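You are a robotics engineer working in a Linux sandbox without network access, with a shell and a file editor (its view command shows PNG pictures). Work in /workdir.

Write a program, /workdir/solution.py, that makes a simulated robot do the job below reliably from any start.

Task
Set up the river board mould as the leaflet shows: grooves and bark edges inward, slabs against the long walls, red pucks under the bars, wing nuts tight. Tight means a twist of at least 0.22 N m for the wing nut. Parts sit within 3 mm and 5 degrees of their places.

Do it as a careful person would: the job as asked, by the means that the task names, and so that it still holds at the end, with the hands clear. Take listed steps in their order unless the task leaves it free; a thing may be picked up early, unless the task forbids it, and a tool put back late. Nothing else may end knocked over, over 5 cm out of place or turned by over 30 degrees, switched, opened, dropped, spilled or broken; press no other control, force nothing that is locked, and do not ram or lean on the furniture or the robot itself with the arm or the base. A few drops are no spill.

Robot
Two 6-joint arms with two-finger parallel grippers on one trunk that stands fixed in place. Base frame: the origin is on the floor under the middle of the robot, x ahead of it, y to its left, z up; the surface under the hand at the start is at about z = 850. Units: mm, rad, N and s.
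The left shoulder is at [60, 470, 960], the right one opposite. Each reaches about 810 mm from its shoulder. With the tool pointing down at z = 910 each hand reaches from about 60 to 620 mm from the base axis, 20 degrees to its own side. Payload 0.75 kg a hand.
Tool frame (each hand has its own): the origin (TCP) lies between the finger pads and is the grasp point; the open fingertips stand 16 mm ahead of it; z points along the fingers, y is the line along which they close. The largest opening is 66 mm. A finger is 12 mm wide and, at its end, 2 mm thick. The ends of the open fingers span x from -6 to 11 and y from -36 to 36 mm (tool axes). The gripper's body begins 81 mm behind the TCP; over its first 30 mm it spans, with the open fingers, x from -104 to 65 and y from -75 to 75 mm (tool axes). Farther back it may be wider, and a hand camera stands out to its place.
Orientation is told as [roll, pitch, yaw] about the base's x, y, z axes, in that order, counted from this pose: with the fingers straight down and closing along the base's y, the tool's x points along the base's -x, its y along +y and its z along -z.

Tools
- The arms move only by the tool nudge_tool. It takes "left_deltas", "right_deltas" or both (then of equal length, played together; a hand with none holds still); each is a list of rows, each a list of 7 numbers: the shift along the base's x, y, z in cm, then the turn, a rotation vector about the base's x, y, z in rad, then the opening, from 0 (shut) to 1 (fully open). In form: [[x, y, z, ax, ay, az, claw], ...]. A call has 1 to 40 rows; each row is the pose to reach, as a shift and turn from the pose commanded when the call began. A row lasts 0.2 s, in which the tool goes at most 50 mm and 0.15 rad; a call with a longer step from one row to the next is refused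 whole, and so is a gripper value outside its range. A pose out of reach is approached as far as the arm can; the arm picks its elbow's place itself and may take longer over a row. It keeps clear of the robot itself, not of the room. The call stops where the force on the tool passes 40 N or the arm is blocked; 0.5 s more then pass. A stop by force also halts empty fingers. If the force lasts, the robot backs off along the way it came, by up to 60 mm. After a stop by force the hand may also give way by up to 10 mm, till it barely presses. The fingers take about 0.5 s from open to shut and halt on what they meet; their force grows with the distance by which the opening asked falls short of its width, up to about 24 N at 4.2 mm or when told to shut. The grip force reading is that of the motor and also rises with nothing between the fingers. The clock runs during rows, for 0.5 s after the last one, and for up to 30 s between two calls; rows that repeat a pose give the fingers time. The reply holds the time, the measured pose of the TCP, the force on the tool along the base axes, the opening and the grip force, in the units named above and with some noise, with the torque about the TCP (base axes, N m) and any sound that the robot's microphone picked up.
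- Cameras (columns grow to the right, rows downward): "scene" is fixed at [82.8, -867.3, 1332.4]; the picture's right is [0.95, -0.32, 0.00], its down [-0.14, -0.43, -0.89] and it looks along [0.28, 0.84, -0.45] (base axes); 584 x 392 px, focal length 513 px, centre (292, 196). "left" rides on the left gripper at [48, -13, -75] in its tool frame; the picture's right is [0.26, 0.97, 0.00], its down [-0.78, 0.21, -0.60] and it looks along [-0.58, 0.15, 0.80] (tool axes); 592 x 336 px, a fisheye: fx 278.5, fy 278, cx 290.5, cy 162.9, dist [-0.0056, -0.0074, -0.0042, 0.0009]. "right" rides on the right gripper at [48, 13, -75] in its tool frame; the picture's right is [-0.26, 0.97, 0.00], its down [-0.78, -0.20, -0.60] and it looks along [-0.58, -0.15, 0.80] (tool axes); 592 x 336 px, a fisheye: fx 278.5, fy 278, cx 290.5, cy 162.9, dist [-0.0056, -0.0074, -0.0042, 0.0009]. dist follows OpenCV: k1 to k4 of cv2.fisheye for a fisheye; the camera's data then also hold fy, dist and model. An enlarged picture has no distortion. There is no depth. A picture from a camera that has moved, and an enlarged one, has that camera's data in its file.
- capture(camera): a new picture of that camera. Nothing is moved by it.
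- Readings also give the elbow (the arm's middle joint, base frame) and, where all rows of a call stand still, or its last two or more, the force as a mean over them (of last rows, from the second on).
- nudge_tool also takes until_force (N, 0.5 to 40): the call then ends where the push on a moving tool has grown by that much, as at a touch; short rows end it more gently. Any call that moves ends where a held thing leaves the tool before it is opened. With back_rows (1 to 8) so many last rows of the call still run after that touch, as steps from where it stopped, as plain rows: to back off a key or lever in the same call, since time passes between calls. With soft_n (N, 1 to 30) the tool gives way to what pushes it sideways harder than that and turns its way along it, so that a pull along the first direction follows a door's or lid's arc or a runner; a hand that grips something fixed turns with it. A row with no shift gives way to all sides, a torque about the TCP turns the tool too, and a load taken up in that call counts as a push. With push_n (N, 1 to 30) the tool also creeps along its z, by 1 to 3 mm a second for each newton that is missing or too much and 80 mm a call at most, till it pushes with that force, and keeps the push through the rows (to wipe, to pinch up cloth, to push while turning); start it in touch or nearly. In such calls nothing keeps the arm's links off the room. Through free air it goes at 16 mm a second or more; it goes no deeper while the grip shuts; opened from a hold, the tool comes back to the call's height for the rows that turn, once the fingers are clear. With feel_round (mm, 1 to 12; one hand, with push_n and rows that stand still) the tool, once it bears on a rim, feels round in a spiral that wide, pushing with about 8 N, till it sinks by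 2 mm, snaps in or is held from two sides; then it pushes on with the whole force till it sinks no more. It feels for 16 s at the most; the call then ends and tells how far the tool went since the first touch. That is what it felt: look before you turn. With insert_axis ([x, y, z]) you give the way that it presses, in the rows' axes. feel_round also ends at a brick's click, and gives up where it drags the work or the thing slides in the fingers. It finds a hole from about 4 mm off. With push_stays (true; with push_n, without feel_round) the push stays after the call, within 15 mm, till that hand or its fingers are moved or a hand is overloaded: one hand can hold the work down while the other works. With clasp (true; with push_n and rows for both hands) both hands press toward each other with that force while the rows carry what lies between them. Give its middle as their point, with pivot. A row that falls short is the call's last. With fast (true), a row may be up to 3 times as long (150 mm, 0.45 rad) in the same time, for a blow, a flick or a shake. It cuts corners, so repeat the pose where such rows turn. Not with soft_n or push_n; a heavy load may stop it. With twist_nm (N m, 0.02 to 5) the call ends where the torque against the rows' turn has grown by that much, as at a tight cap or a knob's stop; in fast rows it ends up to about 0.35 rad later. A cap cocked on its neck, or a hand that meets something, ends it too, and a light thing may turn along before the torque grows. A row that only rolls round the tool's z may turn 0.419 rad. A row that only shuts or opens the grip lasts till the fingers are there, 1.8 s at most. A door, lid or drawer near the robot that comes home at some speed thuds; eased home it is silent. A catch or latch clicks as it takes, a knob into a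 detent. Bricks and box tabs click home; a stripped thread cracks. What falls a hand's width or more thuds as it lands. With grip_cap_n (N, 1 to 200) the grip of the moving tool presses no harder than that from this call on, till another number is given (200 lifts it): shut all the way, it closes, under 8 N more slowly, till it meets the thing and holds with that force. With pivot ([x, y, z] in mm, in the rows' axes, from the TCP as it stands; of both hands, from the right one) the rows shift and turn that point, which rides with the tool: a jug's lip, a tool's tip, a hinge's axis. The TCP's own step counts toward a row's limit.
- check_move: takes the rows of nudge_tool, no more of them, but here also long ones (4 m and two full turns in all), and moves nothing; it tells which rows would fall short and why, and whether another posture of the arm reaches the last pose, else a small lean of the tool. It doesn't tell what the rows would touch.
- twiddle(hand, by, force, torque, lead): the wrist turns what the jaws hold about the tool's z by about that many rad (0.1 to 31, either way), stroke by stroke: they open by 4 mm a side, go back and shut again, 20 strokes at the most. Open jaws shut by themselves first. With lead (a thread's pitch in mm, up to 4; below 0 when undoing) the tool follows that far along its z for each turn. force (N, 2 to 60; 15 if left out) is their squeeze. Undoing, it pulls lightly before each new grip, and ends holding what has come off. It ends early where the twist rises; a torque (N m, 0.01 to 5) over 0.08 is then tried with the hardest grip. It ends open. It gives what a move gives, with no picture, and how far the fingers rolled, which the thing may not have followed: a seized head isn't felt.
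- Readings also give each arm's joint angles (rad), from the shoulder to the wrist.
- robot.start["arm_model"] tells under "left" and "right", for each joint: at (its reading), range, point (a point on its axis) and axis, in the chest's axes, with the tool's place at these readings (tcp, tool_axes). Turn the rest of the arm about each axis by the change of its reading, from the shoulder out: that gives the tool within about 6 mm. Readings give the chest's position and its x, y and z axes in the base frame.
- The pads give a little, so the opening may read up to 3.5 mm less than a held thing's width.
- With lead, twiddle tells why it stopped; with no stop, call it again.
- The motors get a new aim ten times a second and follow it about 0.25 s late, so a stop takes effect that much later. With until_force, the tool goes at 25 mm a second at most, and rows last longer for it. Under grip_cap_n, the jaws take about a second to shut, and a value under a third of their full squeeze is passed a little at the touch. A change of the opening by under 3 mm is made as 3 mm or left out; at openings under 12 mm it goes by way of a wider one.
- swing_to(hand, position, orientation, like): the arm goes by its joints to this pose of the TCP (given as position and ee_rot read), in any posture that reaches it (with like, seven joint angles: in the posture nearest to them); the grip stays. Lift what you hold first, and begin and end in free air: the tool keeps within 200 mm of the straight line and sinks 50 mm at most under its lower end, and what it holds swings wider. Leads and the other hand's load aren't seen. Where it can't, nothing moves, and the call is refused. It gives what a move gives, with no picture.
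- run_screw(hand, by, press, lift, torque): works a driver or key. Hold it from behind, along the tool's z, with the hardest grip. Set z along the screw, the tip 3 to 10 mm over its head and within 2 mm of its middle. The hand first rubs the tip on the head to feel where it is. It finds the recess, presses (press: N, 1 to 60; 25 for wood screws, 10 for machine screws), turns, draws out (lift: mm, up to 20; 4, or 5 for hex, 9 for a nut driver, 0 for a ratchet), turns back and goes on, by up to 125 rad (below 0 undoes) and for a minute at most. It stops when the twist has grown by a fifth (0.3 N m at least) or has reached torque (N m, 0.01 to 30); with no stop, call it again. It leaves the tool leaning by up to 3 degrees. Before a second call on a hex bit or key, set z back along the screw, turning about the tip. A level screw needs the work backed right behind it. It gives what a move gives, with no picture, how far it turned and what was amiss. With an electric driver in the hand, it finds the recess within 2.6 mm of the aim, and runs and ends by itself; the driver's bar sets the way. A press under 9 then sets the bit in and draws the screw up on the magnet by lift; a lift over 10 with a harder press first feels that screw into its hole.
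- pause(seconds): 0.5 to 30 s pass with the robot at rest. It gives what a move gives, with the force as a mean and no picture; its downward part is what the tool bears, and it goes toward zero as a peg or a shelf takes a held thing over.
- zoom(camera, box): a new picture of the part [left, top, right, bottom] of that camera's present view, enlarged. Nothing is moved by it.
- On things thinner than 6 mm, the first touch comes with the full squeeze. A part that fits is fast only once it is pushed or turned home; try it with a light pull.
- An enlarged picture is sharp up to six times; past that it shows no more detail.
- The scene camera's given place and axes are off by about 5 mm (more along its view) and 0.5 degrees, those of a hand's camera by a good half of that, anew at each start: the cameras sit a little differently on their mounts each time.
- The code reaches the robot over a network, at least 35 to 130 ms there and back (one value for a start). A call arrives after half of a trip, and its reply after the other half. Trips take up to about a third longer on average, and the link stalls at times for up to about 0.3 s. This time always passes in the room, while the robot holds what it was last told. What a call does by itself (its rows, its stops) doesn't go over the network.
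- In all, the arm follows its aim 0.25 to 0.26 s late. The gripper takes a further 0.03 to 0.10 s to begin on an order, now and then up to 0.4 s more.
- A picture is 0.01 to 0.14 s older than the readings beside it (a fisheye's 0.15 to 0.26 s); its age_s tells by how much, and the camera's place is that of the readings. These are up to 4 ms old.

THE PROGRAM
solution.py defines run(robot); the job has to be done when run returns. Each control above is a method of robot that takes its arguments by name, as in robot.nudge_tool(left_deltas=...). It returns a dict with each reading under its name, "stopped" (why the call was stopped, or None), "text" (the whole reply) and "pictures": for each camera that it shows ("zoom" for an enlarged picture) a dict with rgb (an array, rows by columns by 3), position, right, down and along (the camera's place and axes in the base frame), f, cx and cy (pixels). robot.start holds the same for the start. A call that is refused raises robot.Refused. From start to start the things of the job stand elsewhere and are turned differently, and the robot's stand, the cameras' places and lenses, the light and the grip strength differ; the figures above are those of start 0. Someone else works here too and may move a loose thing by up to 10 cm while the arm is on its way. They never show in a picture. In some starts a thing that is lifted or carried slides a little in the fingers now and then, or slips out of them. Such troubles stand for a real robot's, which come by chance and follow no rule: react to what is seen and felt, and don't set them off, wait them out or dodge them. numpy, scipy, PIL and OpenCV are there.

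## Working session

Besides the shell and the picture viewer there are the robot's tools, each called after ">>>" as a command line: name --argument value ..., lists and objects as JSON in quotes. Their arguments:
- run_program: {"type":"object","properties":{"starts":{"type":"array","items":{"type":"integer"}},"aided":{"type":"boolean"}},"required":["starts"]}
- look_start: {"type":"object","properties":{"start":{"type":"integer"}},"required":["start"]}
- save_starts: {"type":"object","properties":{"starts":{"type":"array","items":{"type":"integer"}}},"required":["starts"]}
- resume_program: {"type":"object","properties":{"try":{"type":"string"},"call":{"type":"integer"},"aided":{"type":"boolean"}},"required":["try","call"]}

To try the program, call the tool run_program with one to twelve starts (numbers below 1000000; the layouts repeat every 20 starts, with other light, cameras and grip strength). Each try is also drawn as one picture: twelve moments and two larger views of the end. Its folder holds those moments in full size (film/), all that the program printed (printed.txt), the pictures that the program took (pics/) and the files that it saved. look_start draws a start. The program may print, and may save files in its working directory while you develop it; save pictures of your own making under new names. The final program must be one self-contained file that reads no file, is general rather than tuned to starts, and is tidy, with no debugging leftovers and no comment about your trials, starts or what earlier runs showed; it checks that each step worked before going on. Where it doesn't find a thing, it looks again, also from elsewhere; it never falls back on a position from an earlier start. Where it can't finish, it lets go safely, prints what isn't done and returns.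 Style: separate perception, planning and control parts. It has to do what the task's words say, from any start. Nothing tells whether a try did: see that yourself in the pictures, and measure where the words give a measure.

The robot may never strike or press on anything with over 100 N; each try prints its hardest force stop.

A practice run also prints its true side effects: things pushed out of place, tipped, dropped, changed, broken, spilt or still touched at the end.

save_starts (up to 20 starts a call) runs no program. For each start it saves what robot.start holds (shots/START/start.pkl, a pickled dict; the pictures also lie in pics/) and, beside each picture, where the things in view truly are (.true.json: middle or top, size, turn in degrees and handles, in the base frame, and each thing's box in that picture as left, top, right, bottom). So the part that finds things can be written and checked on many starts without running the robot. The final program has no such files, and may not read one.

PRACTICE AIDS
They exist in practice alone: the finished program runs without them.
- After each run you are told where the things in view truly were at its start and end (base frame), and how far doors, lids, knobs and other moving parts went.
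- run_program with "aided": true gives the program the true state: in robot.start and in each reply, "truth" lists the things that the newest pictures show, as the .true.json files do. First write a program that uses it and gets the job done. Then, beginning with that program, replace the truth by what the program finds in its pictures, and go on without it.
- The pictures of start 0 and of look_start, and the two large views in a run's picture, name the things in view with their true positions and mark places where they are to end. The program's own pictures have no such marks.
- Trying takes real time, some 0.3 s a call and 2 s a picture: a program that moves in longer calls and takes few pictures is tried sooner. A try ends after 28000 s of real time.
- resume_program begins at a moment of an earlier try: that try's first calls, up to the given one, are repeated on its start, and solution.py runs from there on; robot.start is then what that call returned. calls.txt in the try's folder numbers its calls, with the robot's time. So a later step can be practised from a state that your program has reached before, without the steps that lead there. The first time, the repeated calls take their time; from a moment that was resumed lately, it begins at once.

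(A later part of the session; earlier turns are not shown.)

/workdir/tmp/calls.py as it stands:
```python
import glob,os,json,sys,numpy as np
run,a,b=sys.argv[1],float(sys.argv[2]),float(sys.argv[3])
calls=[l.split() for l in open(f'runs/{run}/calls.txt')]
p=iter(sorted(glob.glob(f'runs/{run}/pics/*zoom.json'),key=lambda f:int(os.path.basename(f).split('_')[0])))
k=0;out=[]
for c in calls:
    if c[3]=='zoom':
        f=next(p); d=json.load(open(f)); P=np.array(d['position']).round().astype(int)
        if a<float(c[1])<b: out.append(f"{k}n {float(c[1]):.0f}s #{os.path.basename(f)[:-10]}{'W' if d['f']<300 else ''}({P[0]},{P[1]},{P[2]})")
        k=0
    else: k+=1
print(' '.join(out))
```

View /workdir/runs/063_start149/film.png

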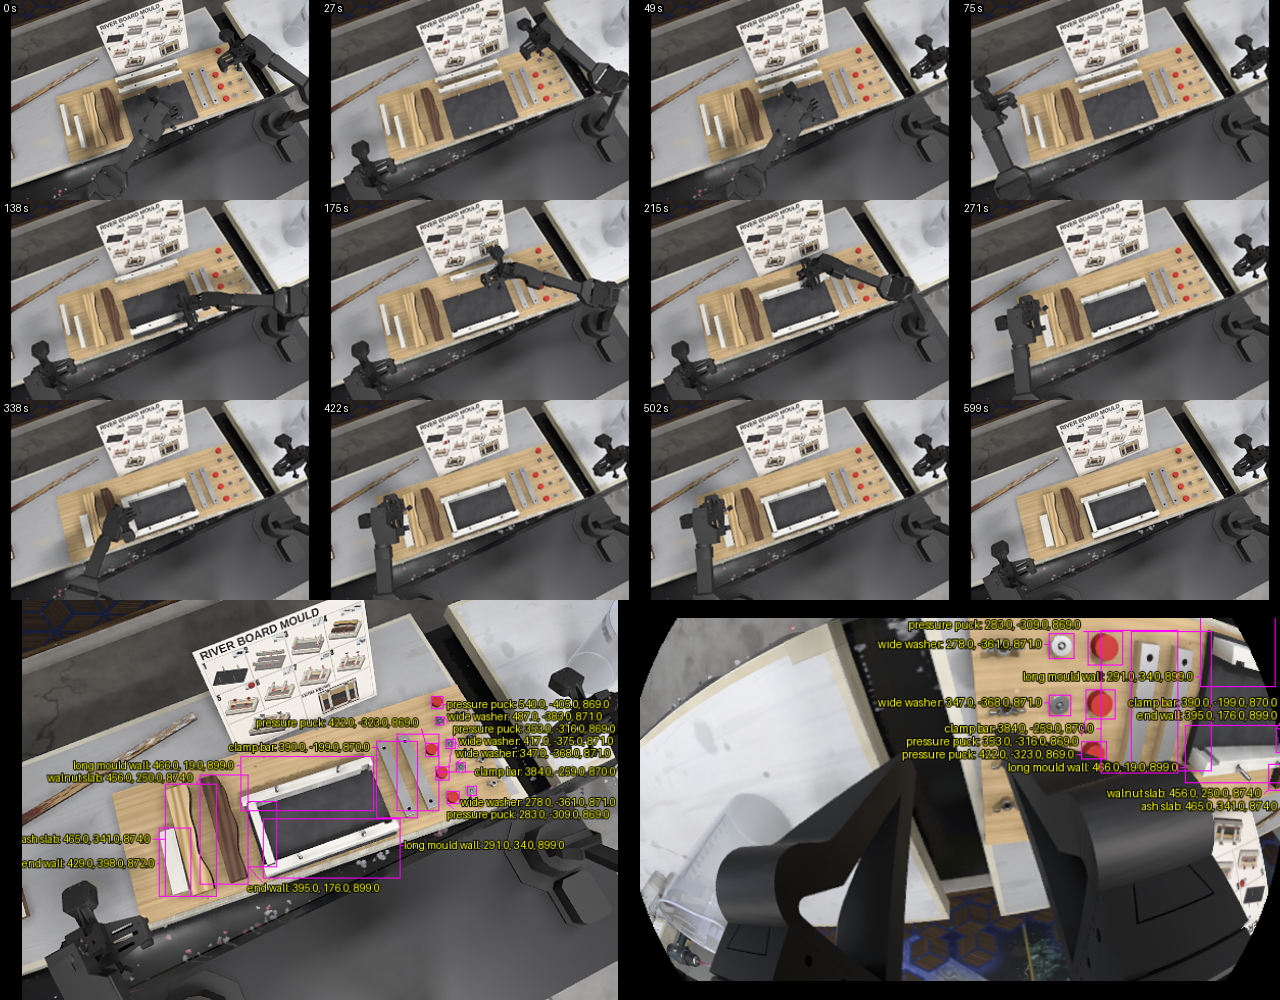

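View /workdir/runs/063_start152/film.png

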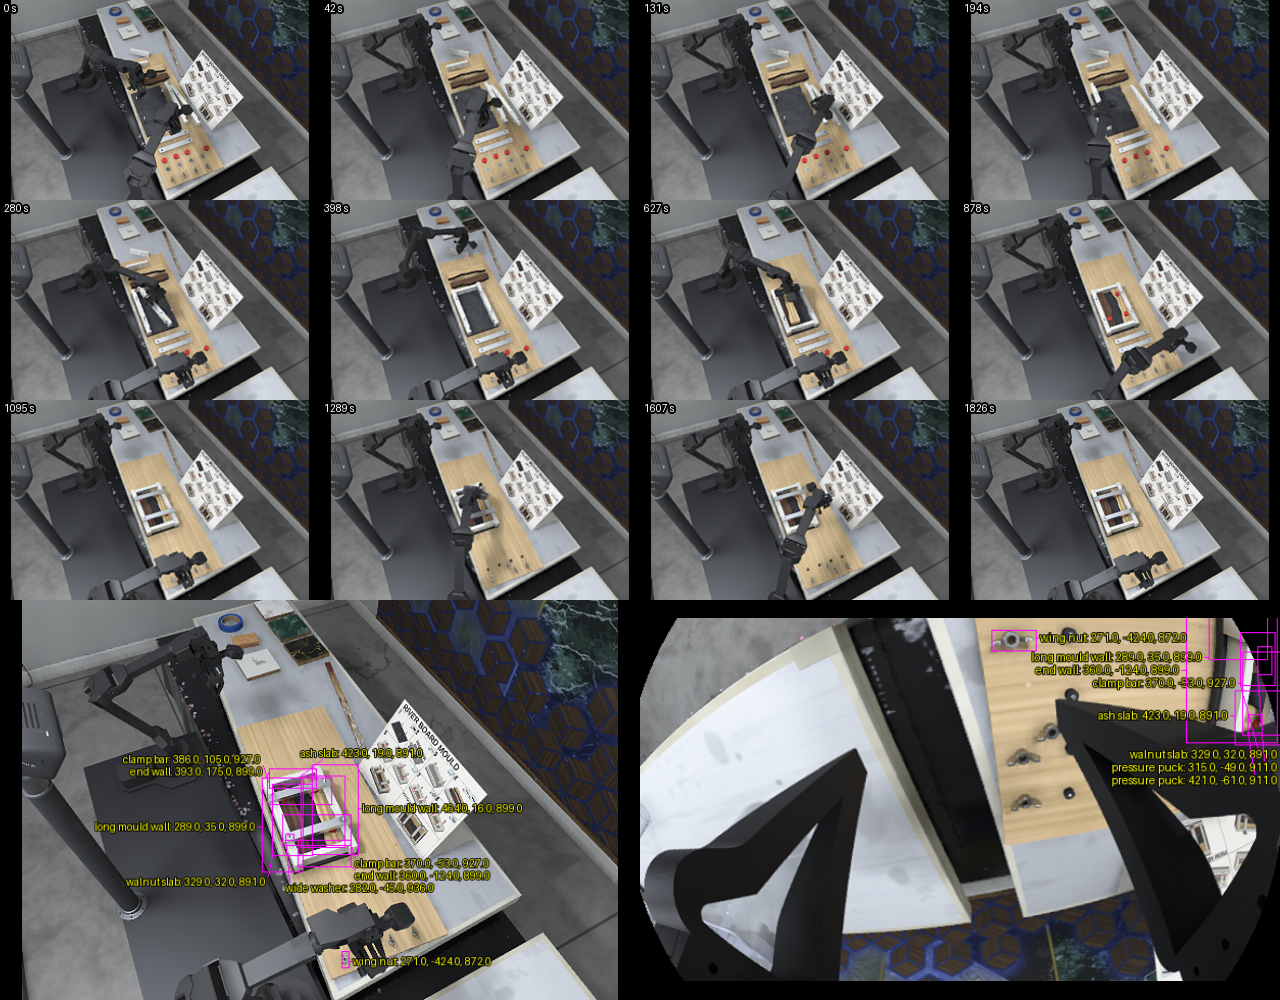

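```bash
cd /workdir && python3 tmp/calls.py 063_start149 215 420; echo; python3 tmp/calls.py 063_start152 1200 1826; echo; cat src/i_plan.py
```

```text
8n 221s #124(481,-8,1065) 5n 230s #131(481,-6,1029) 2n 239s #134(412,414,1026) 4n 246s #140(412,415,1024) 7n 260s #149W(259,27,1152) 1n 266s #151W(390,365,1200) 1n 271s #154W(425,306,1187) 1n 280s #156(499,458,1025) 6n 290s #164(498,456,1020) 2n 304s #168(458,222,1052) 0n 304s #169W(457,222,1052) 1n 308s #171(419,202,1036) 14n 328s #187(417,188,1018) 2n 331s #190(416,188,1034) 1n 336s #192(430,203,1035) 14n 356s #208(432,184,1010) 5n 364s #215(431,184,1039) 4n 379s #221W(386,352,1196) 1n 384s #223W(414,288,1188) 3n 395s #227W(384,351,1197) 1n 400s #230W(417,290,1188) 3n 411s #234W(385,352,1196) 1n 417s #236W(416,289,1189)

2n 1213s #642(412,-384,997) 5n 1222s #649(407,-384,998) 2n 1238s #652(292,98,1070) 0n 1239s #653W(292,98,1070) 1n 1243s #655(310,114,1060) 5n 1250s #661(312,117,1042) 6n 1258s #668(312,118,1065) 2n 1272s #671(469,-372,996) 5n 1280s #677(464,-372,995) 11n 1326s #690W(237,-1,1150) 1n 1330s #692W(373,-200,1130) 1n 1336s #694W(417,-304,1135) 1n 1344s #696W(340,-405,1137) 1n 1349s #698W(347,-512,1126) 1n 1363s #701W(374,-319,1131) 1n 1368s #703W(238,-288,1126) 1n 1374s #705W(281,-499,1136) 1n 1378s #707W(402,-572,1126) 1n 1398s #709(430,-264,991) 7n 1408s #717(429,-265,985) 9n 1443s #728W(236,0,1147) 1n 1447s #730W(356,-69,1112) 1n 1454s #732W(411,-158,1114) 2n 1471s #735(463,-98,984) 13n 1494s #749W(378,-80,1106) 1n 1502s #751W(436,-202,1101) 2n 1522s #755(520,-97,996) 10n 1544s #766W(378,-81,1108) 1n 1552s #768W(435,-203,1104) 3n 1568s #772W(371,-72,1108) 1n 1576s #774W(432,-190,1103) 3n 1592s #778W(372,-70,1109) 1n 1600s #780W(431,-191,1103) 3n 1616s #785W(371,-70,1109) 1n 1624s #787W(431,-190,1103) 3n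 1640s #791W(373,-71,1109) 1n 1648s #793W(429,-191,1103) 3n 1665s #797W(371,-72,1112) 1n 1673s #799W(431,-188,1101) 3n 1688s #803W(372,-71,1108) 1n 1696s #806W(431,-190,1103) 3n 1712s #810W(371,-72,1109) 1n 1720s #812W(431,-189,1103) 3n 1736s #816W(371,-71,1111) 1n 1745s #818W(431,-190,1103) 3n 1761s #822W(371,-71,1110) 1n 1769s #824W(432,-190,1102) 3n 1785s #828W(372,-72,1109) 1n 1793s #831W(431,-190,1104) 3n 1809s #835W(236,-2,1150) 1n 1818s #837W(317,-117,1143)

from h_space import *
# ======================================================================================
# Planning 2: where each part belongs, and the grasps and stopovers that take it there
# ======================================================================================

FLIPPED, ON_END = rot(EX * np.pi), rot(EY * np.pi / 2)
SLAB_Y = STUD_Y - LONG_WALL[1] / 2 - SLAB_BACK
SLAB_GAP, SLAB_PLAY = 23.0, 1.5
BAR_TOP = LONG_WALL[2] + BAR[2]
NUT_START = STUD_TOP - 9.0
SHOULDER_TORQUE = 11.95


def alike(kind, T, period=None):
    """The poses in which a part looks the same as at T."""
    turns = [rot_z(yaw) for yaw in np.arange(0, 2 * np.pi - 0.01, period or kind.period or 15 * DEG)]
    if kind in (END, CLAMP):
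        turns += [R @ FLIPPED for R in turns]
    return T[..., None, :, :] @ np.array([turned(np.eye(4), R, kind.shape.centre * EZ) for R in turns])


class Place:
    """Where a part belongs in the mould's frame. It is set down at the offset from there, straight
    down from the height entry."""

    def __init__(self, kind, position, yaw, entry, offset=(0, 0, 0)):
        self.kind, self.T, self.entry, self.offset = kind, pose(position, rot_z(yaw)), entry, np.array(offset, float)
        self.retouches = 0

    def poses(self, mould):
        """All poses that the part may be set down in."""
        return alike(self.kind, mould @ shifted(self.T, self.offset), 15 * DEG if self.kind is NUT else None)


def leaflet():
    """The places to fill, step by step."""
    sides, corners = (-1, 1), list(itertools.product((-1, 1), (1, -1)))
    return [[Place(LONG, (0, y * STUD_Y, 0), np.pi * (y > 0), STUD_TOP) for y in sides],
            [Place(END, (x * (GROOVE[0] + GROOVE[1]) / 2, 0, 0), np.pi / 2, LONG_WALL[2]) for x in sides],
            [Place(kind, (0, y * SLAB_Y, 0), np.pi * (y > 0), END_WALL[2], (0, -y * SLAB_GAP, 0))
             for kind, y in ((WALNUT_SLAB, -1), (ASH_SLAB, 1))],
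            [Place(PUCK, (x * STUD_X, y * PUCK_Y, SLAB_HEIGHT), 0, 10) for x, y in corners],
            [Place(CLAMP, (x * STUD_X, 0, LONG_WALL[2]), np.pi / 2, STUD_TOP - LONG_WALL[2]) for x in sides],
            [Place(WASHER, (x * STUD_X, y * STUD_Y, BAR_TOP), 0, STUD_TOP - BAR_TOP) for x, y in corners],
            [Place(NUT, (x * STUD_X, y * STUD_Y, BAR_TOP + WASHER_HEIGHT), 0, STUD_TOP - NUT_START,
                   (0, 0, NUT_START - BAR_TOP - WASHER_HEIGHT)) for x, y in corners]]


def misplacement(mould, part, place):
    """The step from a place to a part's pose, in the mould's axes. Turns that don't show are left out,
    and a slab that lies between the end walls is no farther along than they let it."""
    poses = alike(part.kind, place.T)
    steps = np.array([step_between(T, inv(mould) @ part.T) for T in poses])
    step = steps[np.linalg.norm(steps[:, 3:], axis=1).argmin()]
    if part.kind in SLABS and abs(step[0]) < 6 and abs(step[2]) < 3:
        step[0] = np.clip(step[0], -SLAB_PLAY, SLAB_PLAY)
    return step * [1, 1, 1, 1, 1, part.shape.big]


def pinches(kind):
    """The ways to pinch a part: the point between the pads, the line along which they close, the
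    width there, and how far the fingertips reach past the point."""
    if kind is LONG:
        return [((x, 0, 28), EY, LONG_WALL[1], 8) for x in range(-60, 61, 15)] \
            + [((0, y, LONG_WALL[2] / 2), EZ, LONG_WALL[2], 4) for y in (-4, 4)]
    if kind is END:
        return [((x, 0, 20), axis, width, 4) for x in (-55, -25, 0, 25, 55)
                for axis, width in ((EY, END_WALL[1]), (EZ, END_WALL[2]))]
    if kind in SLABS:
        widths = ASH_WIDTHS if kind is ASH_SLAB else WALNUT_WIDTHS
        xs = np.linspace(-SLAB_LENGTH / 2, SLAB_LENGTH / 2, len(widths))
        return [((xs[i], widths[i] / 2 - SLAB_BACK, 17), EY, widths[i], 5) for i in range(5, len(widths) - 5)
                if abs(widths[i + 1] - widths[i - 1]) < 3] \
            + [((0, y - SLAB_BACK, SLAB_HEIGHT / 2), EZ, SLAB_HEIGHT, 4) for y in (9, widths[len(widths) // 2] - 9)]
    if kind is CLAMP:
        return [((x, 0, 8), EY, BAR[1], 4) for x in range(0, 46, 15)] + [((0, y, 8), EZ, BAR[2], 4) for y in (-6, 6)]
    if kind is NUT:
        return [((0, 0, 6.5), EY, 2 * HUB_RADIUS, 3.5), ((0, 0, 16), EX, 2 * WING[2][0], 4),
                ((0, 0, HUB_HEIGHT / 2), EZ, HUB_HEIGHT, 3.5)]
    if kind is PUCK:
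        return [((0, 0, PUCK_HEIGHT / 2), EY, 2 * PUCK_RADIUS, 3.5)]
    return [((0, 0, WASHER_HEIGHT / 2), EY, 2 * WASHER_RADIUS, sink) for sink in (3.5, 6.5)]


@functools.lru_cache(maxsize=None)
class Grasps:
    """The tool's poses in a part's frame, with the point and width pinched and a cost for a less sure grip."""

    def __init__(self, kind):
        rows = []
        leans = range(-180, 180, 15) if kind is END else range(-60, 61, 5) if kind is NUT else range(-40, 41, 5)
        for (point, closing, width, sink), side, lean in itertools.product(pinches(kind), (1, -1), leans):
            axial = kind is NUT and closing[2] > 0
            if side < 0 and not (kind.period == 2 * np.pi or kind is CLAMP or axial) or axial and abs(lean) > 15:
                continue
            z = rot(closing * lean * DEG) @ (-EZ if closing[2] == 0 else EY if point[1] < 0 else -EY)
            R = np.c_[np.cross(side * closing, z), side * closing, z]
            T = pose(point - R @ (TIP - [0.3, 0, sink]), R)
            body = apply(T, gripper_clouds(round(width))[1])
            if min(solid.distance(body).min() for solid in kind.shape.solids) > 4:
                twist = 2 * (kind.mass * point[0] / 16) ** 2 + (point[0] / 100) ** 2
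                doubt = 3 * (kind is NUT and width > 20) + 4 * axial + 0.6 * (kind is WASHER and sink < 5)
                rows.append((T, point, width, twist + doubt))
        self.poses, self.points, self.widths, self.costs = map(np.array, zip(*rows))


def lean_cost(tool_z, tool_x, leeway=0):
    """Steep tools and steep views from the camera are preferred."""
    lean, sight = (np.arccos(np.clip(-v[..., 2], -1, 1)) for v in (tool_z, 0.9 * tool_z - 0.436 * tool_x))
    return np.where(lean < (62 + 8 * leeway) * DEG, 2 * lean ** 2 + sight ** 2, np.inf)


def fitting(relief, kind, tools, openings, wedging, leeway):
    """How well open grippers fit in among the things: a cost, and how far each has to rise to clear the support."""
    costs, lifts = np.zeros(len(tools)), np.zeros(len(tools))
    openings = np.minimum(np.rint(openings), FULL_OPENING)
    for opening in np.unique(openings):
        some = openings == opening
        fingers, body = (apply(tools[some], cloud) for cloud in gripper_clouds(opening))
        lift = np.maximum(relief.rise(fingers, 1.5) + (0 if kind is WASHER else 2), 0)
        tight = 0.5 * (relief.rise(fingers, 3) > lift + 1) + 0.4 * (relief.rise(fingers, 6) > lift + 1) \
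            + 1.0 * (relief.rise(body, 12) + 12 > lift)
        if wedging:
            wedged = np.maximum(relief.rise(apply(tools[some], blade_cloud(opening)), 1.5) + 2, 3)
            tight, lift = tight + 3 * (lift >= 6), np.where(lift < 6, lift, wedged)
        fits = (lift < (9 if kind is WASHER else 6) + 6 * leeway) & (relief.rise(body, 6 - 3 * leeway) + 5 - 5 * leeway < lift)
        costs[some] = np.where(fits, tight + 0.05 * lift, np.inf)
        lifts[some] = lift
    return costs, lifts


def tool_costs(hand, relief, kind, tools, entry, openings, wedging=False, leeway=0):
    """What it costs a hand to come straight down from the height entry to each of the poses, and the rises.
    With leeway, the margins are used up that a plan keeps for a part that slides in the fingers."""
    costs, lifts = lean_cost(tools[:, :3, 2], tools[:, :3, 0], leeway), np.zeros(len(tools))
    costs[np.linalg.norm(hand.chain.wrist(tools), axis=1) > sum(hand.chain.lengths[1:3]) + 15] = np.inf
    some = np.isfinite(costs)
    if some.any():
        costs[some] += np.maximum(*(strain(hand.chain, hand.angles_for(lifted(tools[some], height)), leeway)
                                    for height in (0, entry)))
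        some = np.isfinite(costs)
        tight, lifts[some] = fitting(relief, kind, tools[some], openings[some], wedging, leeway)
        costs[some] += tight
    return costs, lifts


class Options:
    """What each hand's grasps cost on a part, with the tool's poses and openings. Of the part's
    poses, the skews about its length and the gaps beside it, the best one counts."""

    def __init__(self, hands, relief, kind, poses, entry, gaps, skews=(0,), picking=False):
        grasps, tried = Grasps(kind), []
        count = len(grasps.costs)
        for skew, (rank, gap) in itertools.product(skews, enumerate(gaps)):
            tools = (poses[:, None] @ turned(grasps.poses, rot(EX * skew), grasps.points)).reshape(-1, 4, 4)
            openings = np.tile(np.minimum(grasps.widths + 2 * gap + 45 * abs(skew), FULL_OPENING), len(poses))
            extra = np.where(np.abs(poses[:, 2, :3] @ grasps.poses[:, :3, 1].T) < 0.15, grasps.costs, np.inf).ravel() \
                + 15 * skew ** 2 + 1.5 * bool(skew) + 0.6 * rank
            tried.append((tools, openings, extra, np.full(len(extra), bool(skew))))
        tools, openings, extra, skewed = map(np.concatenate, zip(*tried))
        some, wedging, rows = np.isfinite(extra), picking and kind.shape.big, []
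        for hand in hands:
            costs, lifts = extra.copy(), np.zeros(len(extra))
            more, lifts[some] = tool_costs(hand, relief, kind, tools[some], entry, openings[some], wedging)
            costs[some] += more + (picking and kind is WASHER) * 8 * (lifts[some] > 0) * (1 - tools[some, 2, 2] ** 2)
            best = costs.reshape(-1, count).argmin(0) * count + np.arange(count)
            chosen = poses[best // count % len(poses)]
            rows.append((costs[best], lifted(tools[best], lifts[best]), openings[best], chosen, skewed[best]))
        self.costs, self.tools, self.openings, self.poses, self.skewed = map(np.concatenate, zip(*rows))


def least_costs(hands, kind, poses):
    """Lower bounds of the costs of all grasps, for each of many sets of poses."""
    grasps = Grasps(kind)
    xs, ys, zs = (np.einsum('paij,gj->pagi', poses[..., :3, :3], grasps.poses[:, :3, i]).astype(np.float32) for i in range(3))
    costs, bounds = np.where(np.abs(ys[..., 2]) < 0.15, grasps.costs + lean_cost(zs, xs), np.inf), []
    for hand in hands:
        wrists = apply(poses, apply(grasps.poses, [0, 0, -hand.chain.lengths[5]])) - hand.chain.shoulder
        spare = sum(hand.chain.lengths[1:3]) - np.linalg.norm(wrists, axis=-1)
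        bounds.append((costs + np.where(spare > 3, 2 * np.maximum(1 - spare / 35, 0) ** 2, np.inf)).min(1))
    return np.hstack(bounds)


def tipping(kind, poses, side):
    """The poses on one long edge from which a part falls into the given ones. Its side +y or -y is the upper one."""
    corners = kind.shape.corners
    angle = 0.86 * np.arctan2(*np.ptp(corners, axis=0)[1:])
    return poses @ turned(np.eye(4), rot(EX * side * angle), EY * side * (side * corners[:, 1]).min())


def stopovers(scene, part):
    """Poses in which a part can be put down for a while, on the board or on what is already in place.
    A part that is upset is stood on an edge, so that it falls upright."""
    kind, mould = part.kind, scene.plate.T
    relief = Relief(scene.board, [p for p in scene.parts if p is not part])
    support = Relief(scene.board, [p for p in scene.parts if p.place or p is scene.plate])
    rests, big = [UPRIGHT], kind.shape.big
    if abs(part.T[2, 1]) > 0.7:
        rests += {END: [ON_END], NUT: [ON_SIDE, ON_SIDE.T]}.get(kind, [])
    spots = box_corners((-330, -230, -110, -40, 0, 40, 110, 230, 280, 330), (-85, -47, 0, 47), (0,))
    grid = box_corners(np.linspace(-1, 1, 41 if big else 9), np.linspace(-1, 1, 9), (0,))
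    yaws = np.arange(0, max(kind.period - 0.01, 0.01), 15 * DEG)
    frames = (mould @ pose(spots[:, None], axis_turns(2, yaws))).reshape(-1, 4, 4)
    outward = (grid[:, None, :2] * box_corners((-1, 1), (-1, 1), (0,))[:, :2]).min(-1)
    corners = (outward > 0.45) & (np.abs(grid[:, :1]) < 0.82) if big else outward > 0.9
    found = []
    for R in rests:
        footprints = apply(frames, grid * (np.ptp(kind.shape.corners @ R.T, axis=0) / 2 + (5 if R is UPRIGHT else 18)))
        borne = support.at(footprints) > relief.at(footprints, 6).max(1)[:, None] - 0.9
        steady = (borne[..., None] & corners).any(1).all(1)
        found += [lifted(frame @ kind.resting(R, 0), np.median(support.at(points)[bears]) - frame[2, 3])
                  for frame, points, bears in zip(frames[steady], footprints[steady], borne[steady])]
    poses = np.array(found).reshape(-1, 4, 4)
    return tipping(kind, poses[poses[:, 2, 3] < mould[2, 3] + 2], np.sign(part.T[2, 1])) if is_upset(kind, part.T) else poses


class Move:
    """One hand picks a part up and puts it down in a place, or else at a stopover."""

    def __init__(self, part, hands, start, choice, place, stopover, cost):
        grasps = Grasps(part.kind)
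        h, g = divmod(choice, len(grasps.costs))
        self.part, self.hand, self.place, self.stopover, self.cost = part, hands[h], place, stopover, cost
        self.opening, self.width = start.openings[choice], grasps.widths[g]
        self.grasp = inv(part.T) @ start.tools[choice]
        labels = inv(part.T) @ start.poses[choice]
        self.point, self.closing = apply(labels, grasps.points[g]), labels[:3, :3] @ grasps.poses[g, :3, 1]


def pick_options(hands, relief, part, askew):
    """What the grasps cost on a part where it lies, up to askew degrees off square. After setbacks, others get their turn."""
    skews = np.arange(-askew, askew + 1, 8) * DEG
    options = Options(hands, relief, part.kind, alike(part.kind, part.T), 25, (7, 4, 3), skews, picking=True)
    options.costs += np.random.default_rng(part.setbacks).random(len(options.costs)) * max(part.setbacks - 1, 0)
    return options


def in_the_way(scene, place):
    """The loose parts that lie where a part has to come down into the place."""
    cloud = apply(scene.plate.T @ shifted(place.T, np.outer((0, 1), place.offset)), place.kind.shape.cloud).reshape(-1, 3)
    near = [part for part in scene.parts if not part.place and part is not scene.plate
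            and norm((part.at - cloud.mean(0))[:2]) < part.shape.radius + place.kind.shape.radius + 30]
    return [part for part in near if Relief(scene.board, [part]).rise(cloud, 0) > 3]


class Planner:
    """Finds the first move of the cheapest way, by at most two stopovers, from a part's pose to one of the places."""

    STOPOVER, OUT_OF_TURN = 5.0, 10.0

    def __init__(self, scene, kind, places, askew):
        self.scene, self.mould, self.kind, self.hands, self.places = scene, scene.plate.T, kind, scene.hands, places
        self.parts, self.askew = [p for p in scene.parts if p.kind is kind and not p.place], askew
        relief = Relief(scene.board, [p for p in scene.parts if p not in self.parts])
        self.ends = np.array([self._end_costs(relief, place) for place in places])
        self.hindrances = [set(in_the_way(scene, place)) for place in places]

    def _end_costs(self, relief, place):
        costs = Options(self.hands, relief, self.kind, place.poses(self.mould), place.entry + 8, (3,)).costs
        if self.kind is NUT:
            grasps = Grasps(NUT)
            costs += np.tile(np.where(grasps.widths < 20, 8 * np.arccos(-grasps.poses[:, 2, 2]) ** 2, np.inf), len(self.hands))
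        return costs

    def _open_ends(self, part):
        """What the places cost for this part. One that lies in the way of a place goes first."""
        barred = np.array([bool(hindrances - {part}) for hindrances in self.hindrances])
        return self.ends + np.where(barred, np.inf, self.OUT_OF_TURN * barred.any())[:, None]

    def _direct(self, part, start):
        totals = self._open_ends(part) + np.where(start.skewed, np.inf, start.costs)
        place, choice = np.unravel_index(totals.argmin(), totals.shape)
        return Move(part, self.hands, start, choice, self.places[place], None, totals.min())

    def _by_stopover(self, part, start, limit):
        """The best move to a stopover, if the whole way costs less than the limit. Stopovers are
        rated by lower bounds, and checked in full only when they are on the best way."""
        relief = Relief(self.scene.board, [p for p in self.scene.parts if p is not part])
        poses = alike(self.kind, stopovers(self.scene, part))
        costs, checked = least_costs(self.hands, self.kind, poses), np.zeros(len(poses), bool)
        last = self._open_ends(part).min(0)
        while len(poses):
            one = (costs + last).min(1) + self.STOPOVER
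            onward = costs + one[:, None]
            two = (costs + onward.min(0)).min(1) + self.STOPOVER
            totals = (costs + start.costs).min(1) + np.minimum(one, two)
            first = totals.argmin()
            if totals[first] >= limit:
                break
            needed = [first] + [(onward + costs[first]).min(1).argmin()] * bool(two[first] < one[first])
            if checked[needed].all():
                return Move(part, self.hands, start, (costs[first] + start.costs).argmin(), None, poses[first, 0], totals[first])
            for i in needed:
                if not checked[i]:
                    exact = Options(self.hands, relief, self.kind, poses[i], 25, (7,)).costs
                    costs[i], checked[i] = np.maximum(exact - 0.5, costs[i]), True
        return None

    def next_move(self):
        """The move to make next, or None if no part can be brought to a place."""
        relief, starts, best = Relief(self.scene.board, self.scene.parts), {}, None
        for part in sorted(self.parts, key=lambda part: norm(part.at - self.mould[:3, 3])):
            starts[part] = pick_options(self.hands, relief, part, self.askew)
            move = self._direct(part, starts[part])
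            best = move if best is None or move.cost < best.cost else best
            if best.cost < self.ends.min() + 1.5:
                break
        for part, start in sorted(starts.items(), key=lambda item: item[1].costs.min()):
            if start.costs.min() + self.ends.min() + self.STOPOVER + 2 < best.cost:
                best = self._by_stopover(part, start, best.cost - 1) or best
        return best if best and np.isfinite(best.cost) else None


def plan_aside(scene, part, below):
    """A move that takes a part to any stopover lower than the given height, or None."""
    poses, others = stopovers(scene, part), Relief(scene.board, [p for p in scene.parts if p is not part])
    poses = poses[apply(poses, part.shape.corners)[..., 2].min(1) < below]
    targets = alike(part.kind, poses).reshape(-1, 4, 4)
    for askew in (0, 40):
        start = pick_options(scene.hands, Relief(scene.board, scene.parts), part, askew)
        for choice in np.argsort(start.costs)[:min(np.isfinite(start.costs).sum(), 16)]:
            move = Move(part, scene.hands, start, choice, None, poses, start.costs[choice])
            openings = np.full(len(targets), move.width + 5)
            if np.isfinite(tool_costs(move.hand, others, part.kind, targets @ move.grasp, 15, openings, leeway=1)[0]).any():
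                return move
    return None


def plan_move(scene, places):
    """The next move towards the places, or None. An upset part is righted first. Long walls may be taken
    a little askew, other parts only if need be. Failing all that, what lies in the way is taken off the mould."""
    kind, floor = places[0].kind, scene.plate.at[2]
    upset = [part for part in scene.parts if part.kind is kind and is_upset(kind, part.T)]
    moves = itertools.chain((plan_aside(scene, part, floor + 2) for part in upset),
                            (Planner(scene, kind, places, askew).next_move() for askew in (24 * (kind is LONG), 40)),
                            (plan_aside(scene, part, floor - 2) for place in places for part in in_the_way(scene, place)))
    return next(filter(None, moves), None)


def plan_slide(hand, relief, most_torque):
    """The shift over the free board that brings the held part near enough for the shoulder to lift it."""
    lengths = np.arange(0, 121, 8.0)
    shifts = lengths[:, None, None] * np.array([level(angle) for angle in np.arange(24) * 15 * DEG])
    tools = shifted(hand.tool, shifts)
    angles = hand.angles_for(tools.reshape(-1, 4, 4)).reshape(*shifts.shape[:2], 6)
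    excess = (hand.own_torques(angles) + hand.load_torques(angles))[..., 1] - most_torque
    if excess[0, 0] < 0:
        return np.zeros(3)
    rises = relief.rise(apply(tools, tool_cloud(hand)), 4.5)
    free = (rises < max(rises[0, 0], 0) + 4) & (strain(hand.chain, angles) <= strain(hand.chain, angles[0, 0]) + 1)
    costs = np.where(np.logical_and.accumulate(free), 500 * np.maximum(excess + 0.2, 0) + lengths[:, None], np.inf)
    return shifts.reshape(-1, 3)[costs.argmin()]


def best_release(hand, relief, poses, entry):
    """Of the poses for the held part, the one that suits the hand best, and its cost."""
    tools = poses @ inv(hand.part.grip)
    costs = tool_costs(hand, relief, hand.part.kind, tools, entry, np.full(len(tools), hand.opening + 5), leeway=1)[0]
    return min(zip(poses, costs), key=lambda option: option[1], default=(None, np.inf))


def steep_poses(hand, point, leans):
    """Poses of the tool with its tip at a point, leaning towards the shoulder and rolled every way."""
    turns, leans = (a.ravel() for a in np.meshgrid(np.arange(-165, 166, 15) * DEG, leans))
    R = rot_z(heading(point - hand.chain.shoulder)) @ axis_turns(1, -leans) @ axis_turns(2, turns) @ TOOL_DOWN
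    return pose(point - R @ TIP, R)


def plan_spill(hand, relief, board):
    """A pose of the tool low over the free board, tilted sideways so that a washer let go of falls flat."""
    spots = apply(board, box_corners((-280, 280), (0, 60), (BOARD_TOP + 17,)))
    tools = np.vstack([steep_poses(hand, spot, [30 * DEG]) for spot in spots])
    costs = tool_costs(hand, relief, WASHER, tools, 30, np.full(len(tools), 32.0))[0] - 20 * np.abs(tools[:, 2, 1])
    return tools[np.argmin(costs + 10 * (relief.at(apply(tools, TIP), 36) > relief.board_top + 1))]


def slab_gaps(mould, slab):
    """How far the two ends of a slab's sawn edge are from its long wall."""
    ends = apply(inv(mould @ slab.place.T) @ slab.T, [(x * SLAB_LENGTH / 2, -SLAB_BACK, 0) for x in (-1, 1)])
    return ends[:, 1] + SLAB_BACK


def plan_push(hands, relief, mould, slab):
    """The hand, its pose in the river and the way to go, to push a slab against its long wall."""
    gaps, widths = slab_gaps(mould, slab), ASH_WIDTHS if slab.kind is ASH_SLAB else WALNUT_WIDTHS
    x = 70 * (gaps[1] - gaps[0]) / max(gaps.sum(), 1.0) + (-4 if slab.kind is ASH_SLAB else -2)
    bark = np.interp(x, np.linspace(-SLAB_LENGTH / 2, SLAB_LENGTH / 2, len(widths)), widths) - SLAB_BACK
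    direction, options = -(mould @ slab.place.T)[:3, 1], []
    for hand, away in itertools.product(hands, (9, 13, 17)):
        tools = steep_poses(hand, apply(slab.T, (x, bark + away, SLAB_HEIGHT - 11)), np.arange(0, 41, 5) * DEG)
        costs, lifts = tool_costs(hand, relief, slab.kind, tools, 40, np.zeros(len(tools)))
        costs += strain(hand.chain, hand.angles_for(shifted(tools, direction * (gaps.mean() + away + 5)))) + 0.3 * lifts \
            + 0.5 * np.abs(np.sin(2 * np.arcsin(np.clip(tools[:, :3, 1] @ direction, -1, 1))))
        options.append((costs.min(), hand, lifted(tools, lifts)[costs.argmin()], away))
    cost, hand, tool, away = min(options, key=lambda option: option[0])
    trace('   push plan', hand.name, cost, away, x, gaps)
    return (hand, tool, direction, np.interp(x, (-SLAB_LENGTH / 2, SLAB_LENGTH / 2), gaps), away) if np.isfinite(cost) else None


# How parts are led in. A row gives the shift along and across the part, the height of its lowest edge's middle over
# the entry, and the degrees by which its leading end and its leading side dip. The first row is the start, the others
# are steps from there. A level step ends at a touch.
STRAIGHT, FROM_HIGHER = [(0, 0, 3, 0, 0)], [(0, 0, 6, 0, 0)]
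INTO_GROOVES = [(-2.5, -3, 6, 1.5, 12), (0, 0, -12, 0, 0), (7, 0, 0, 0, 0), (0, 0, -2, -2, 0), (0, 6.5, 0, 0, 0),
                (0, 0, -7, 0.5, -7), (0, -0.5, -5, 0, -5)]
BETWEEN_WALLS = [(-4, 0, 10, 2.5, 0), (0, 0, -13, 0, 0), (9, 0, 0, 0, 0), (0, 0, -9, -2.5, 0), (-0.5, 0, -8, 0, 0)]
SPIRAL = np.array([r * level(a) for r, a in zip(np.linspace(1.5, 4.5, 25), np.arange(25) * np.pi / 4)])


class Way:
    """How a kind of part goes into its place: the rows that lead it in, how closely it has to start,
    how far from its middle the points lie that have to meet the mould, its play once it is in, and
    how far over its place it may be let go of."""

    def __init__(self, kind, rows, tolerance, reach, play, fall):
        self.kind, self.start, self.steps, self.fall = kind, np.array(rows[0], float), np.array(rows[1:], float), fall
        self.tolerance, self.play, self.keys = tolerance, play, np.array([[-reach, 0, 0], [reach, 0, 0]], float)

    def pose(self, T, row, ends=1, sides=1):
        """The part's pose at a row, where T is its pose at the entry."""
        along, size = T[:3, 0] * ends, np.ptp(self.kind.shape.corners, axis=0)
        across = np.cross(EZ, along) * sides
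        edge = apply(T, self.kind.shape.centre) - EZ * size[2] / 2 + across * size[1] / 2
        x, y, z, pitch, roll = row
        return shifted(turned(T, rot(np.cross(EZ, along * pitch + across * roll) * DEG), edge), along * x + across * y + EZ * z)


WAYS = {way.kind: way for way in (
    Way(LONG, STRAIGHT, 0.9, STUD_X, 0.4, 3.5), Way(END, INTO_GROOVES, 1.4, END_WALL[0] / 2, 0.5, 3.5),
    *(Way(kind, BETWEEN_WALLS, 2.0, SLAB_LENGTH / 2, SLAB_PLAY, 3.5) for kind in SLABS),
    Way(PUCK, STRAIGHT, 0.9, 0, 1.2, 6), Way(CLAMP, STRAIGHT, 1.1, STUD_Y, 0.6, 3.5),
    Way(WASHER, FROM_HIGHER, 0.7, 0, 0.4, 8), Way(NUT, STRAIGHT, 0.7, 0, 0.3, 6))}
```

```bash
cd /workdir && P=runs/063_start149/pics; python3 mont.py tmp/a.png 3 0.8 $P/134_zoom.png $P/140_zoom.png $P/151_zoom.png $P/154_zoom.png $P/221_zoom.png $P/223_zoom.png; P=runs/063_start152/pics; python3 mont.py tmp/b.png 4 0.6 $P/677_zoom.png $P/690_zoom.png $P/709_zoom.png $P/717_zoom.png $P/728_zoom.png $P/730_zoom.png $P/732_zoom.png $P/735_zoom.png $P/749_zoom.png $P/751_zoom.png $P/755_zoom.png $P/766_zoom.png; cat src/h_space.py; cat offl.py | head -60
```

```text
from g_search import *
# ======================================================================================
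# Planning 1: free space, reach, routes and places to look from
# ======================================================================================

BOARD_TOP, TABLE_TOP = -PLATE_HEIGHT, -PLATE_HEIGHT - BOARD_THICKNESS
FURNITURE = solid_shape(box_corners(*BOARD, (TABLE_TOP, BOARD_TOP)),
                        *(extruded(circle(radius, 10, centre), BOARD_TOP, BOARD_TOP + height)
                          for centre in PEGS for radius, height in PEG_STEPS))
KEEP_OUT = solid_shape(np.vstack([box_corners((-200, 300), (256, 520), (TABLE_TOP,)),
                                  box_corners((-200, 300), (405, 520), (300,))]),
                       box_corners((610, 800), (-150, 400), (TABLE_TOP, 150)),
                       box_corners((-950, -770), (-150, 400), (TABLE_TOP, 150)))


class Relief:
    """The height of the table and all that stands on it, on a grid."""

    CELL, LOW, SIZE = 1.5, np.array([90.0, -850.0]), (480, 1200)

    def __init__(self, board, bodies):
        self.heights = np.full(self.SIZE, board[2, 3] + TABLE_TOP, np.float32)
        self.grown, self.board_top = {0: self.heights}, board[2, 3] + BOARD_TOP
        for shape, T in [(FURNITURE, board), (KEEP_OUT, board), *((body.shape, body.T) for body in bodies)]:
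            for solid in shape.solids:
                self._draw(solid, T)

    def _cells(self, points):
        return np.array([np.clip((points[..., i] - self.LOW[i]) / self.CELL + 0.5, 0, self.SIZE[i] - 1).astype(np.int32)
                         for i in (0, 1)])

    def _draw(self, solid, T):
        corners = apply(T, solid.corners)
        low, high = self._cells(corners.min(0)), self._cells(corners.max(0)) + 1
        xs, ys = ((np.arange(a, b) * self.CELL + start).astype(np.float32) for a, b, start in zip(low, high, self.LOW))
        xs, normals = xs[:, None], solid.normals @ T[:3, :3].T
        sides, planes = ConvexHull(corners[:, :2]).equations, np.c_[normals, solid.offsets + normals @ T[:3, 3]]
        inside = functools.reduce(np.logical_and, (a * xs + c < 0.3 - b * ys for a, b, c in sides.tolist()))
        tops = ((d - a * xs - b * ys) / c for a, b, c, d in planes.tolist() if c > 0.2)
        window = self.heights[low[0]:high[0], low[1]:high[1]]
        np.maximum(window, functools.reduce(np.minimum, tops), out=window, where=inside)

    def at(self, points, margin=0):
        """The greatest height within margin of each point."""
        if margin not in self.grown:
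            size = 2 * round(margin / self.CELL) + 1
            self.grown[margin] = cv2.dilate(self.heights, cv2.getStructuringElement(cv2.MORPH_ELLIPSE, (size, size)))
        return self.grown[margin][tuple(self._cells(points))]

    def rise(self, points, margin):
        """How far each cloud of points has to rise to be over all that lies within margin of it."""
        return (self.at(points, margin) - points[..., 2]).max(-1)


def fallen(kind, T, relief):
    """The pose in which a part comes to rest if it is let fall from T."""
    up = np.abs(T[2, :3]).argmax()
    centre = apply(T, kind.shape.centre)
    T = turned(T, rot_between(T[:3, up] * np.sign(T[2, up]), EZ), centre)
    points = apply(T, kind.shape.cloud)
    points[:, 2] = relief.at(points) - (points[:, 2] - points[:, 2].min())
    planes = ConvexHull(np.vstack([points, centre - 900 * EZ]), qhull_options='QJ').equations
    planes = np.vstack([planes[planes[:, 2] > 0.3], [0, 0, 1, -1e4]])
    heights = -(planes[:, :2] @ centre[:2] + planes[:, 3]) / planes[:, 2]
    T = turned(T, rot_between(EZ, planes[heights.argmin(), :3]), centre)
    return lifted(T, relief.rise(apply(T, kind.shape.cloud), 0))


def rested(kind, T, relief):
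    """The pose in which a part that is seen at about T has to rest, and the doubts about its height and tilt.
    It may lean over an edge of what it lies on."""
    steps = np.array([(0, 0, 0), (4, 0, 0), (-4, 0, 0), (0, 4, 0), (0, -4, 0)])
    poses = [shifted(fallen(kind, shifted(T, step), relief), -step) for step in steps]
    poses = [P for P in poses if norm(step_between(T, P)[3:]) < 10 * DEG and abs(apply(P - T, kind.shape.centre)[2]) < 13]
    level_ones = [P for P in poses if np.abs(P[2, :3]).max() > 0.9999]
    if not poses:
        return T, 3, 4
    if not level_ones:
        return poses[0], 1.5, 1.5
    return (level_ones[0], 0.15, 0.05) if len(level_ones) == len(poses) else (level_ones[0], 2, 3)


def add_found(scene, kind, T, former=np.zeros((4, 4))):
    """Take a part that was just found into the scene. Most are known to lie flat. One that looks the
    same end for end is taken to be upright, or else to point the way it did in its former pose."""
    if kind in (LONG, CLAMP) and (T[:3, 0] @ former[:3, 0] < 0 if is_upset(kind, T) else T[2, 2] < -0.5):
        T = turned(T, rot(T[:3, 1] * np.pi), apply(T, kind.shape.centre))
    height, tilt = (0.15, 0.05) if T[2, 2] > 0.9999 else (3, 4)
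    if kind is END or is_upset(kind, T):
        T, height, tilt = rested(kind, T, Relief(scene.board, [part for part in scene.parts if not part.hand]))
    arm = lever(apply(T, kind.shape.centre), T[:3, 3])
    return scene.add(Part(kind, T), arm @ spread([4, 4, height], [tilt, tilt, 200 / kind.shape.radius]) @ arm.T)


@functools.lru_cache(maxsize=None)
def gripper_clouds(opening):
    """Points on the fingers, and on the rest of the gripper."""
    solids = [*gripper_shape(opening).solids, Solid(CAMERA_BODY)]
    fingers = np.vstack([solid.surface_points(6.0) for solid in solids[0:3:2]])
    rest = np.vstack([solid.surface_points(14.0) for solid in [solids[1], *solids[3:]]])
    return thinned(fingers, 2.0), thinned(rest[rest[:, 2] > -170], 7.0)


def blade_cloud(opening):
    """Points on the fingers without their sloping flanks, which can wedge a loose thing aside."""
    x, y, z = gripper_clouds(opening)[0].T
    return np.c_[x, np.sign(y) * np.clip(opening / 2 + 2, np.abs(y) - 8, np.abs(y)), z]


def tool_cloud(hand, opening=None):
    """Points on the gripper and on what it holds, in the tool's frame."""
    held = [apply(hand.part.grip, hand.part.shape.cloud)] if hand.part else []
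    return np.vstack([*gripper_clouds(round(max(hand.opening if opening is None else opening, 0))), *held])


def strain(chain, angles, leeway=0):
    """A cost of postures that grows towards the arm's limits, and is infinite at them."""
    room = np.minimum(angles - chain.limits[0], chain.limits[1] - angles)
    cost = (np.maximum(1 - room / [0.3, 0.3, 0.45, 0.3, 0.3, 0.4], 0) ** 2 * [1, 1, 3, 1, 1, 1]).sum(-1)
    return np.where((room > [0.03, 0.03, 0.08 - 0.23 * leeway, 0.03, 0.03, 0.1]).all(-1), cost, np.inf)


def raised_angles(hand, angles, heights):
    """Joint angles that hold the tool so much higher, and nearer to the shoulder where it is out of reach."""
    chain = hand.chain
    T = lifted(chain.forward(angles), heights)
    wrist = chain.wrist(T)
    reach = np.maximum(np.linalg.norm(chain.wrist(chain.forward(angles)), axis=-1), sum(chain.lengths[1:3]) - 10)
    share = np.sqrt(np.maximum(reach ** 2 - wrist[..., 2] ** 2, 1)) / np.linalg.norm(wrist[..., :2], axis=-1)
    raised = chain.inverse(shifted(T, wrist * [1, 1, 0] * (np.minimum(share, 1)[..., None] - 1)))
    return np.clip(angles + wrap(raised - angles), *chain.limits)


def arched(heights):
    """The lowest arch that lies over a row of heights."""
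    stations = np.arange(len(heights))
    points = np.vstack([np.c_[stations, heights], [[0, -1], [stations[-1], -1]]])
    corners = np.sort(ConvexHull(points).vertices)[:-2]
    return np.interp(stations, corners, heights[corners])


def route(hand, relief, goal, cloud, gap=22, margin=18):
    """A path of joint angles to the goal that arches over everything on the way, and over a part
    that may have been moved there."""
    direct = np.linspace(hand.angles, goal, int(np.abs(goal - hand.angles) @ [35, 35, 25, 12, 12, 9]) + 3)
    heights = np.zeros(len(direct))
    for _ in range(3):
        points = apply(hand.tool_at(raised_angles(hand, direct, heights)), cloud)
        rise = np.maximum(relief.rise(points, margin), relief.board_top + LONG_WALL[2] - 8 - points[..., 2].min(-1))
        heights = arched(np.clip(heights + rise + gap, heights, 250))
    return [*raised_angles(hand, direct, heights), goal]


def viewpoints(hand, target, distance, yaw=None):
    """Joint angles from which the camera sees the target clear of the fingers, the best first.
    Steep views are preferred, and the tool's yaw is to be near the given one."""
    radial = heading(target - hand.chain.shoulder)
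    turns, leans = np.meshgrid(np.arange(-165, 166, 15) * DEG, np.arange(-20, 61, 5) * DEG)
    turns, leans = turns.ravel(), leans.ravel()
    R = rot_z(radial) @ axis_turns(1, -leans) @ axis_turns(2, turns) @ TOOL_DOWN
    sight = R @ hand.mount[:3, :3] @ unit([0, -0.3, 1])
    angles = hand.chain.inverse(pose(target - sight * distance - R @ hand.mount[:3, 3], R))
    wanted = radial + wrap(-hand.angles[5]) if yaw is None else yaw
    cost = 4 * np.arccos(-sight[:, 2]) ** 2 + strain(hand.chain, angles) \
        + np.abs(wrap(radial + turns - wanted)) * (0.3 if yaw is None else 3)
    return [angles[i] for i in np.argsort(cost) if np.isfinite(cost[i])]


def lookout(hand, tool, targets):
    """A pose of the loaded tool near the given one, from which its camera sees past the load to the targets."""
    view = View(hand.lens, Frame(np.eye(4)))
    points = (targets[:, None] + box_corners((-7, 0, 7), (-7, 0, 7), (0, -8))).reshape(-1, 3)
    reach = np.linspace(-1, 1, 7) * (60 if hand.part.shape.big else 30)
    shifts = box_corners(reach, reach, (0, 25))
    costs = np.linalg.norm(shifts, axis=1) / 120 + strain(hand.chain, hand.angles_for(shifted(tool, shifts))) / 4
    for i, T in enumerate(shifted(tool, shifts)):
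        view.camera.T, view.screens = T @ hand.mount, [hand.gripper(T), Body('load', hand.part.shape, T @ hand.part.grip, 2)]
        seen = (view.shows(points, 8) & ~view.hidden(points)).reshape(len(targets), -1).mean(1)
        costs[i] -= seen.max() + seen.mean()
    return shifted(tool, shifts[costs.argmin()]) if np.isfinite(costs.min()) else tool
"""Offline scenes from the pictures of runs that have no log."""
import sys,json; sys.path.insert(0,'/workdir')
from drive import *
from PIL import Image
class Dummy:
    def __init__(s,hand): s.hand=hand; s.chain=hand.chain; s.parked=False
def scene_of(start,T,upto,yaw=-95.9,at=(378,25.5)):
    sc=Scene(pickle.load(open(f'/workdir/shots/{start}/start.pkl','rb')))
    sc.plate=sc.add(Part(BASE_PLATE,T),spread([2,2,0.3],[0.1,0.1,1])); sc.board_on_plate=inv(T)@pose((*at,879),rot_z(yaw*DEG))
    steps=leaflet()
    for p in list(itertools.chain(*steps))[:upto]:
        part=sc.add(Part(p.kind,T@p.T),spread(1,1)); sc.fix(part,sc.plate,p,T@p.T,WAYS[p.kind].play)
    os.makedirs('/workdir/tmp/w/snap',exist_ok=True); os.chdir('/workdir/tmp/w'); L.out=sys.stdout; L.snap=snap; L.t0=time.time()
    return sc,Worker(sc,[Dummy(h) for h in sc.hands]),steps
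def shot_of(sc,run,n,hand,opening=66):
    d=json.load(open(f'/workdir/runs/{run}/pics/{n}_zoom.json')); d['rgb']=np.array(Image.open(f'/workdir/runs/{run}/pics/{n}_zoom.png').convert('RGB'))
    for k in('position','right','down','along'): d[k]=np.array(d[k])
    h=sc.hands[hand]; h.angles=h.chain.inverse(pose_from_picture(d)@inv(h.given_mount)); h.opening=opening; L.calls=n
    return Shot(h,d)
def calibrate(w,shots,rounds=2):
    sc=w.scene
    for r in range(rounds):
        for s in shots:
            s.hand.angles=s.angles
            if r==0: sc.accept(sc.fit(s,[],fingers=True,wide=True),False)
            for k in range(2-r):
                f=sc.fit(s,fingers=True,wide=True); sc.accept(f,r>0)
            if r: print(np.round(f.support(),2),end=' ')
    print(sc.plate.at,heading(sc.plate.T[:3,0])/DEG)
```

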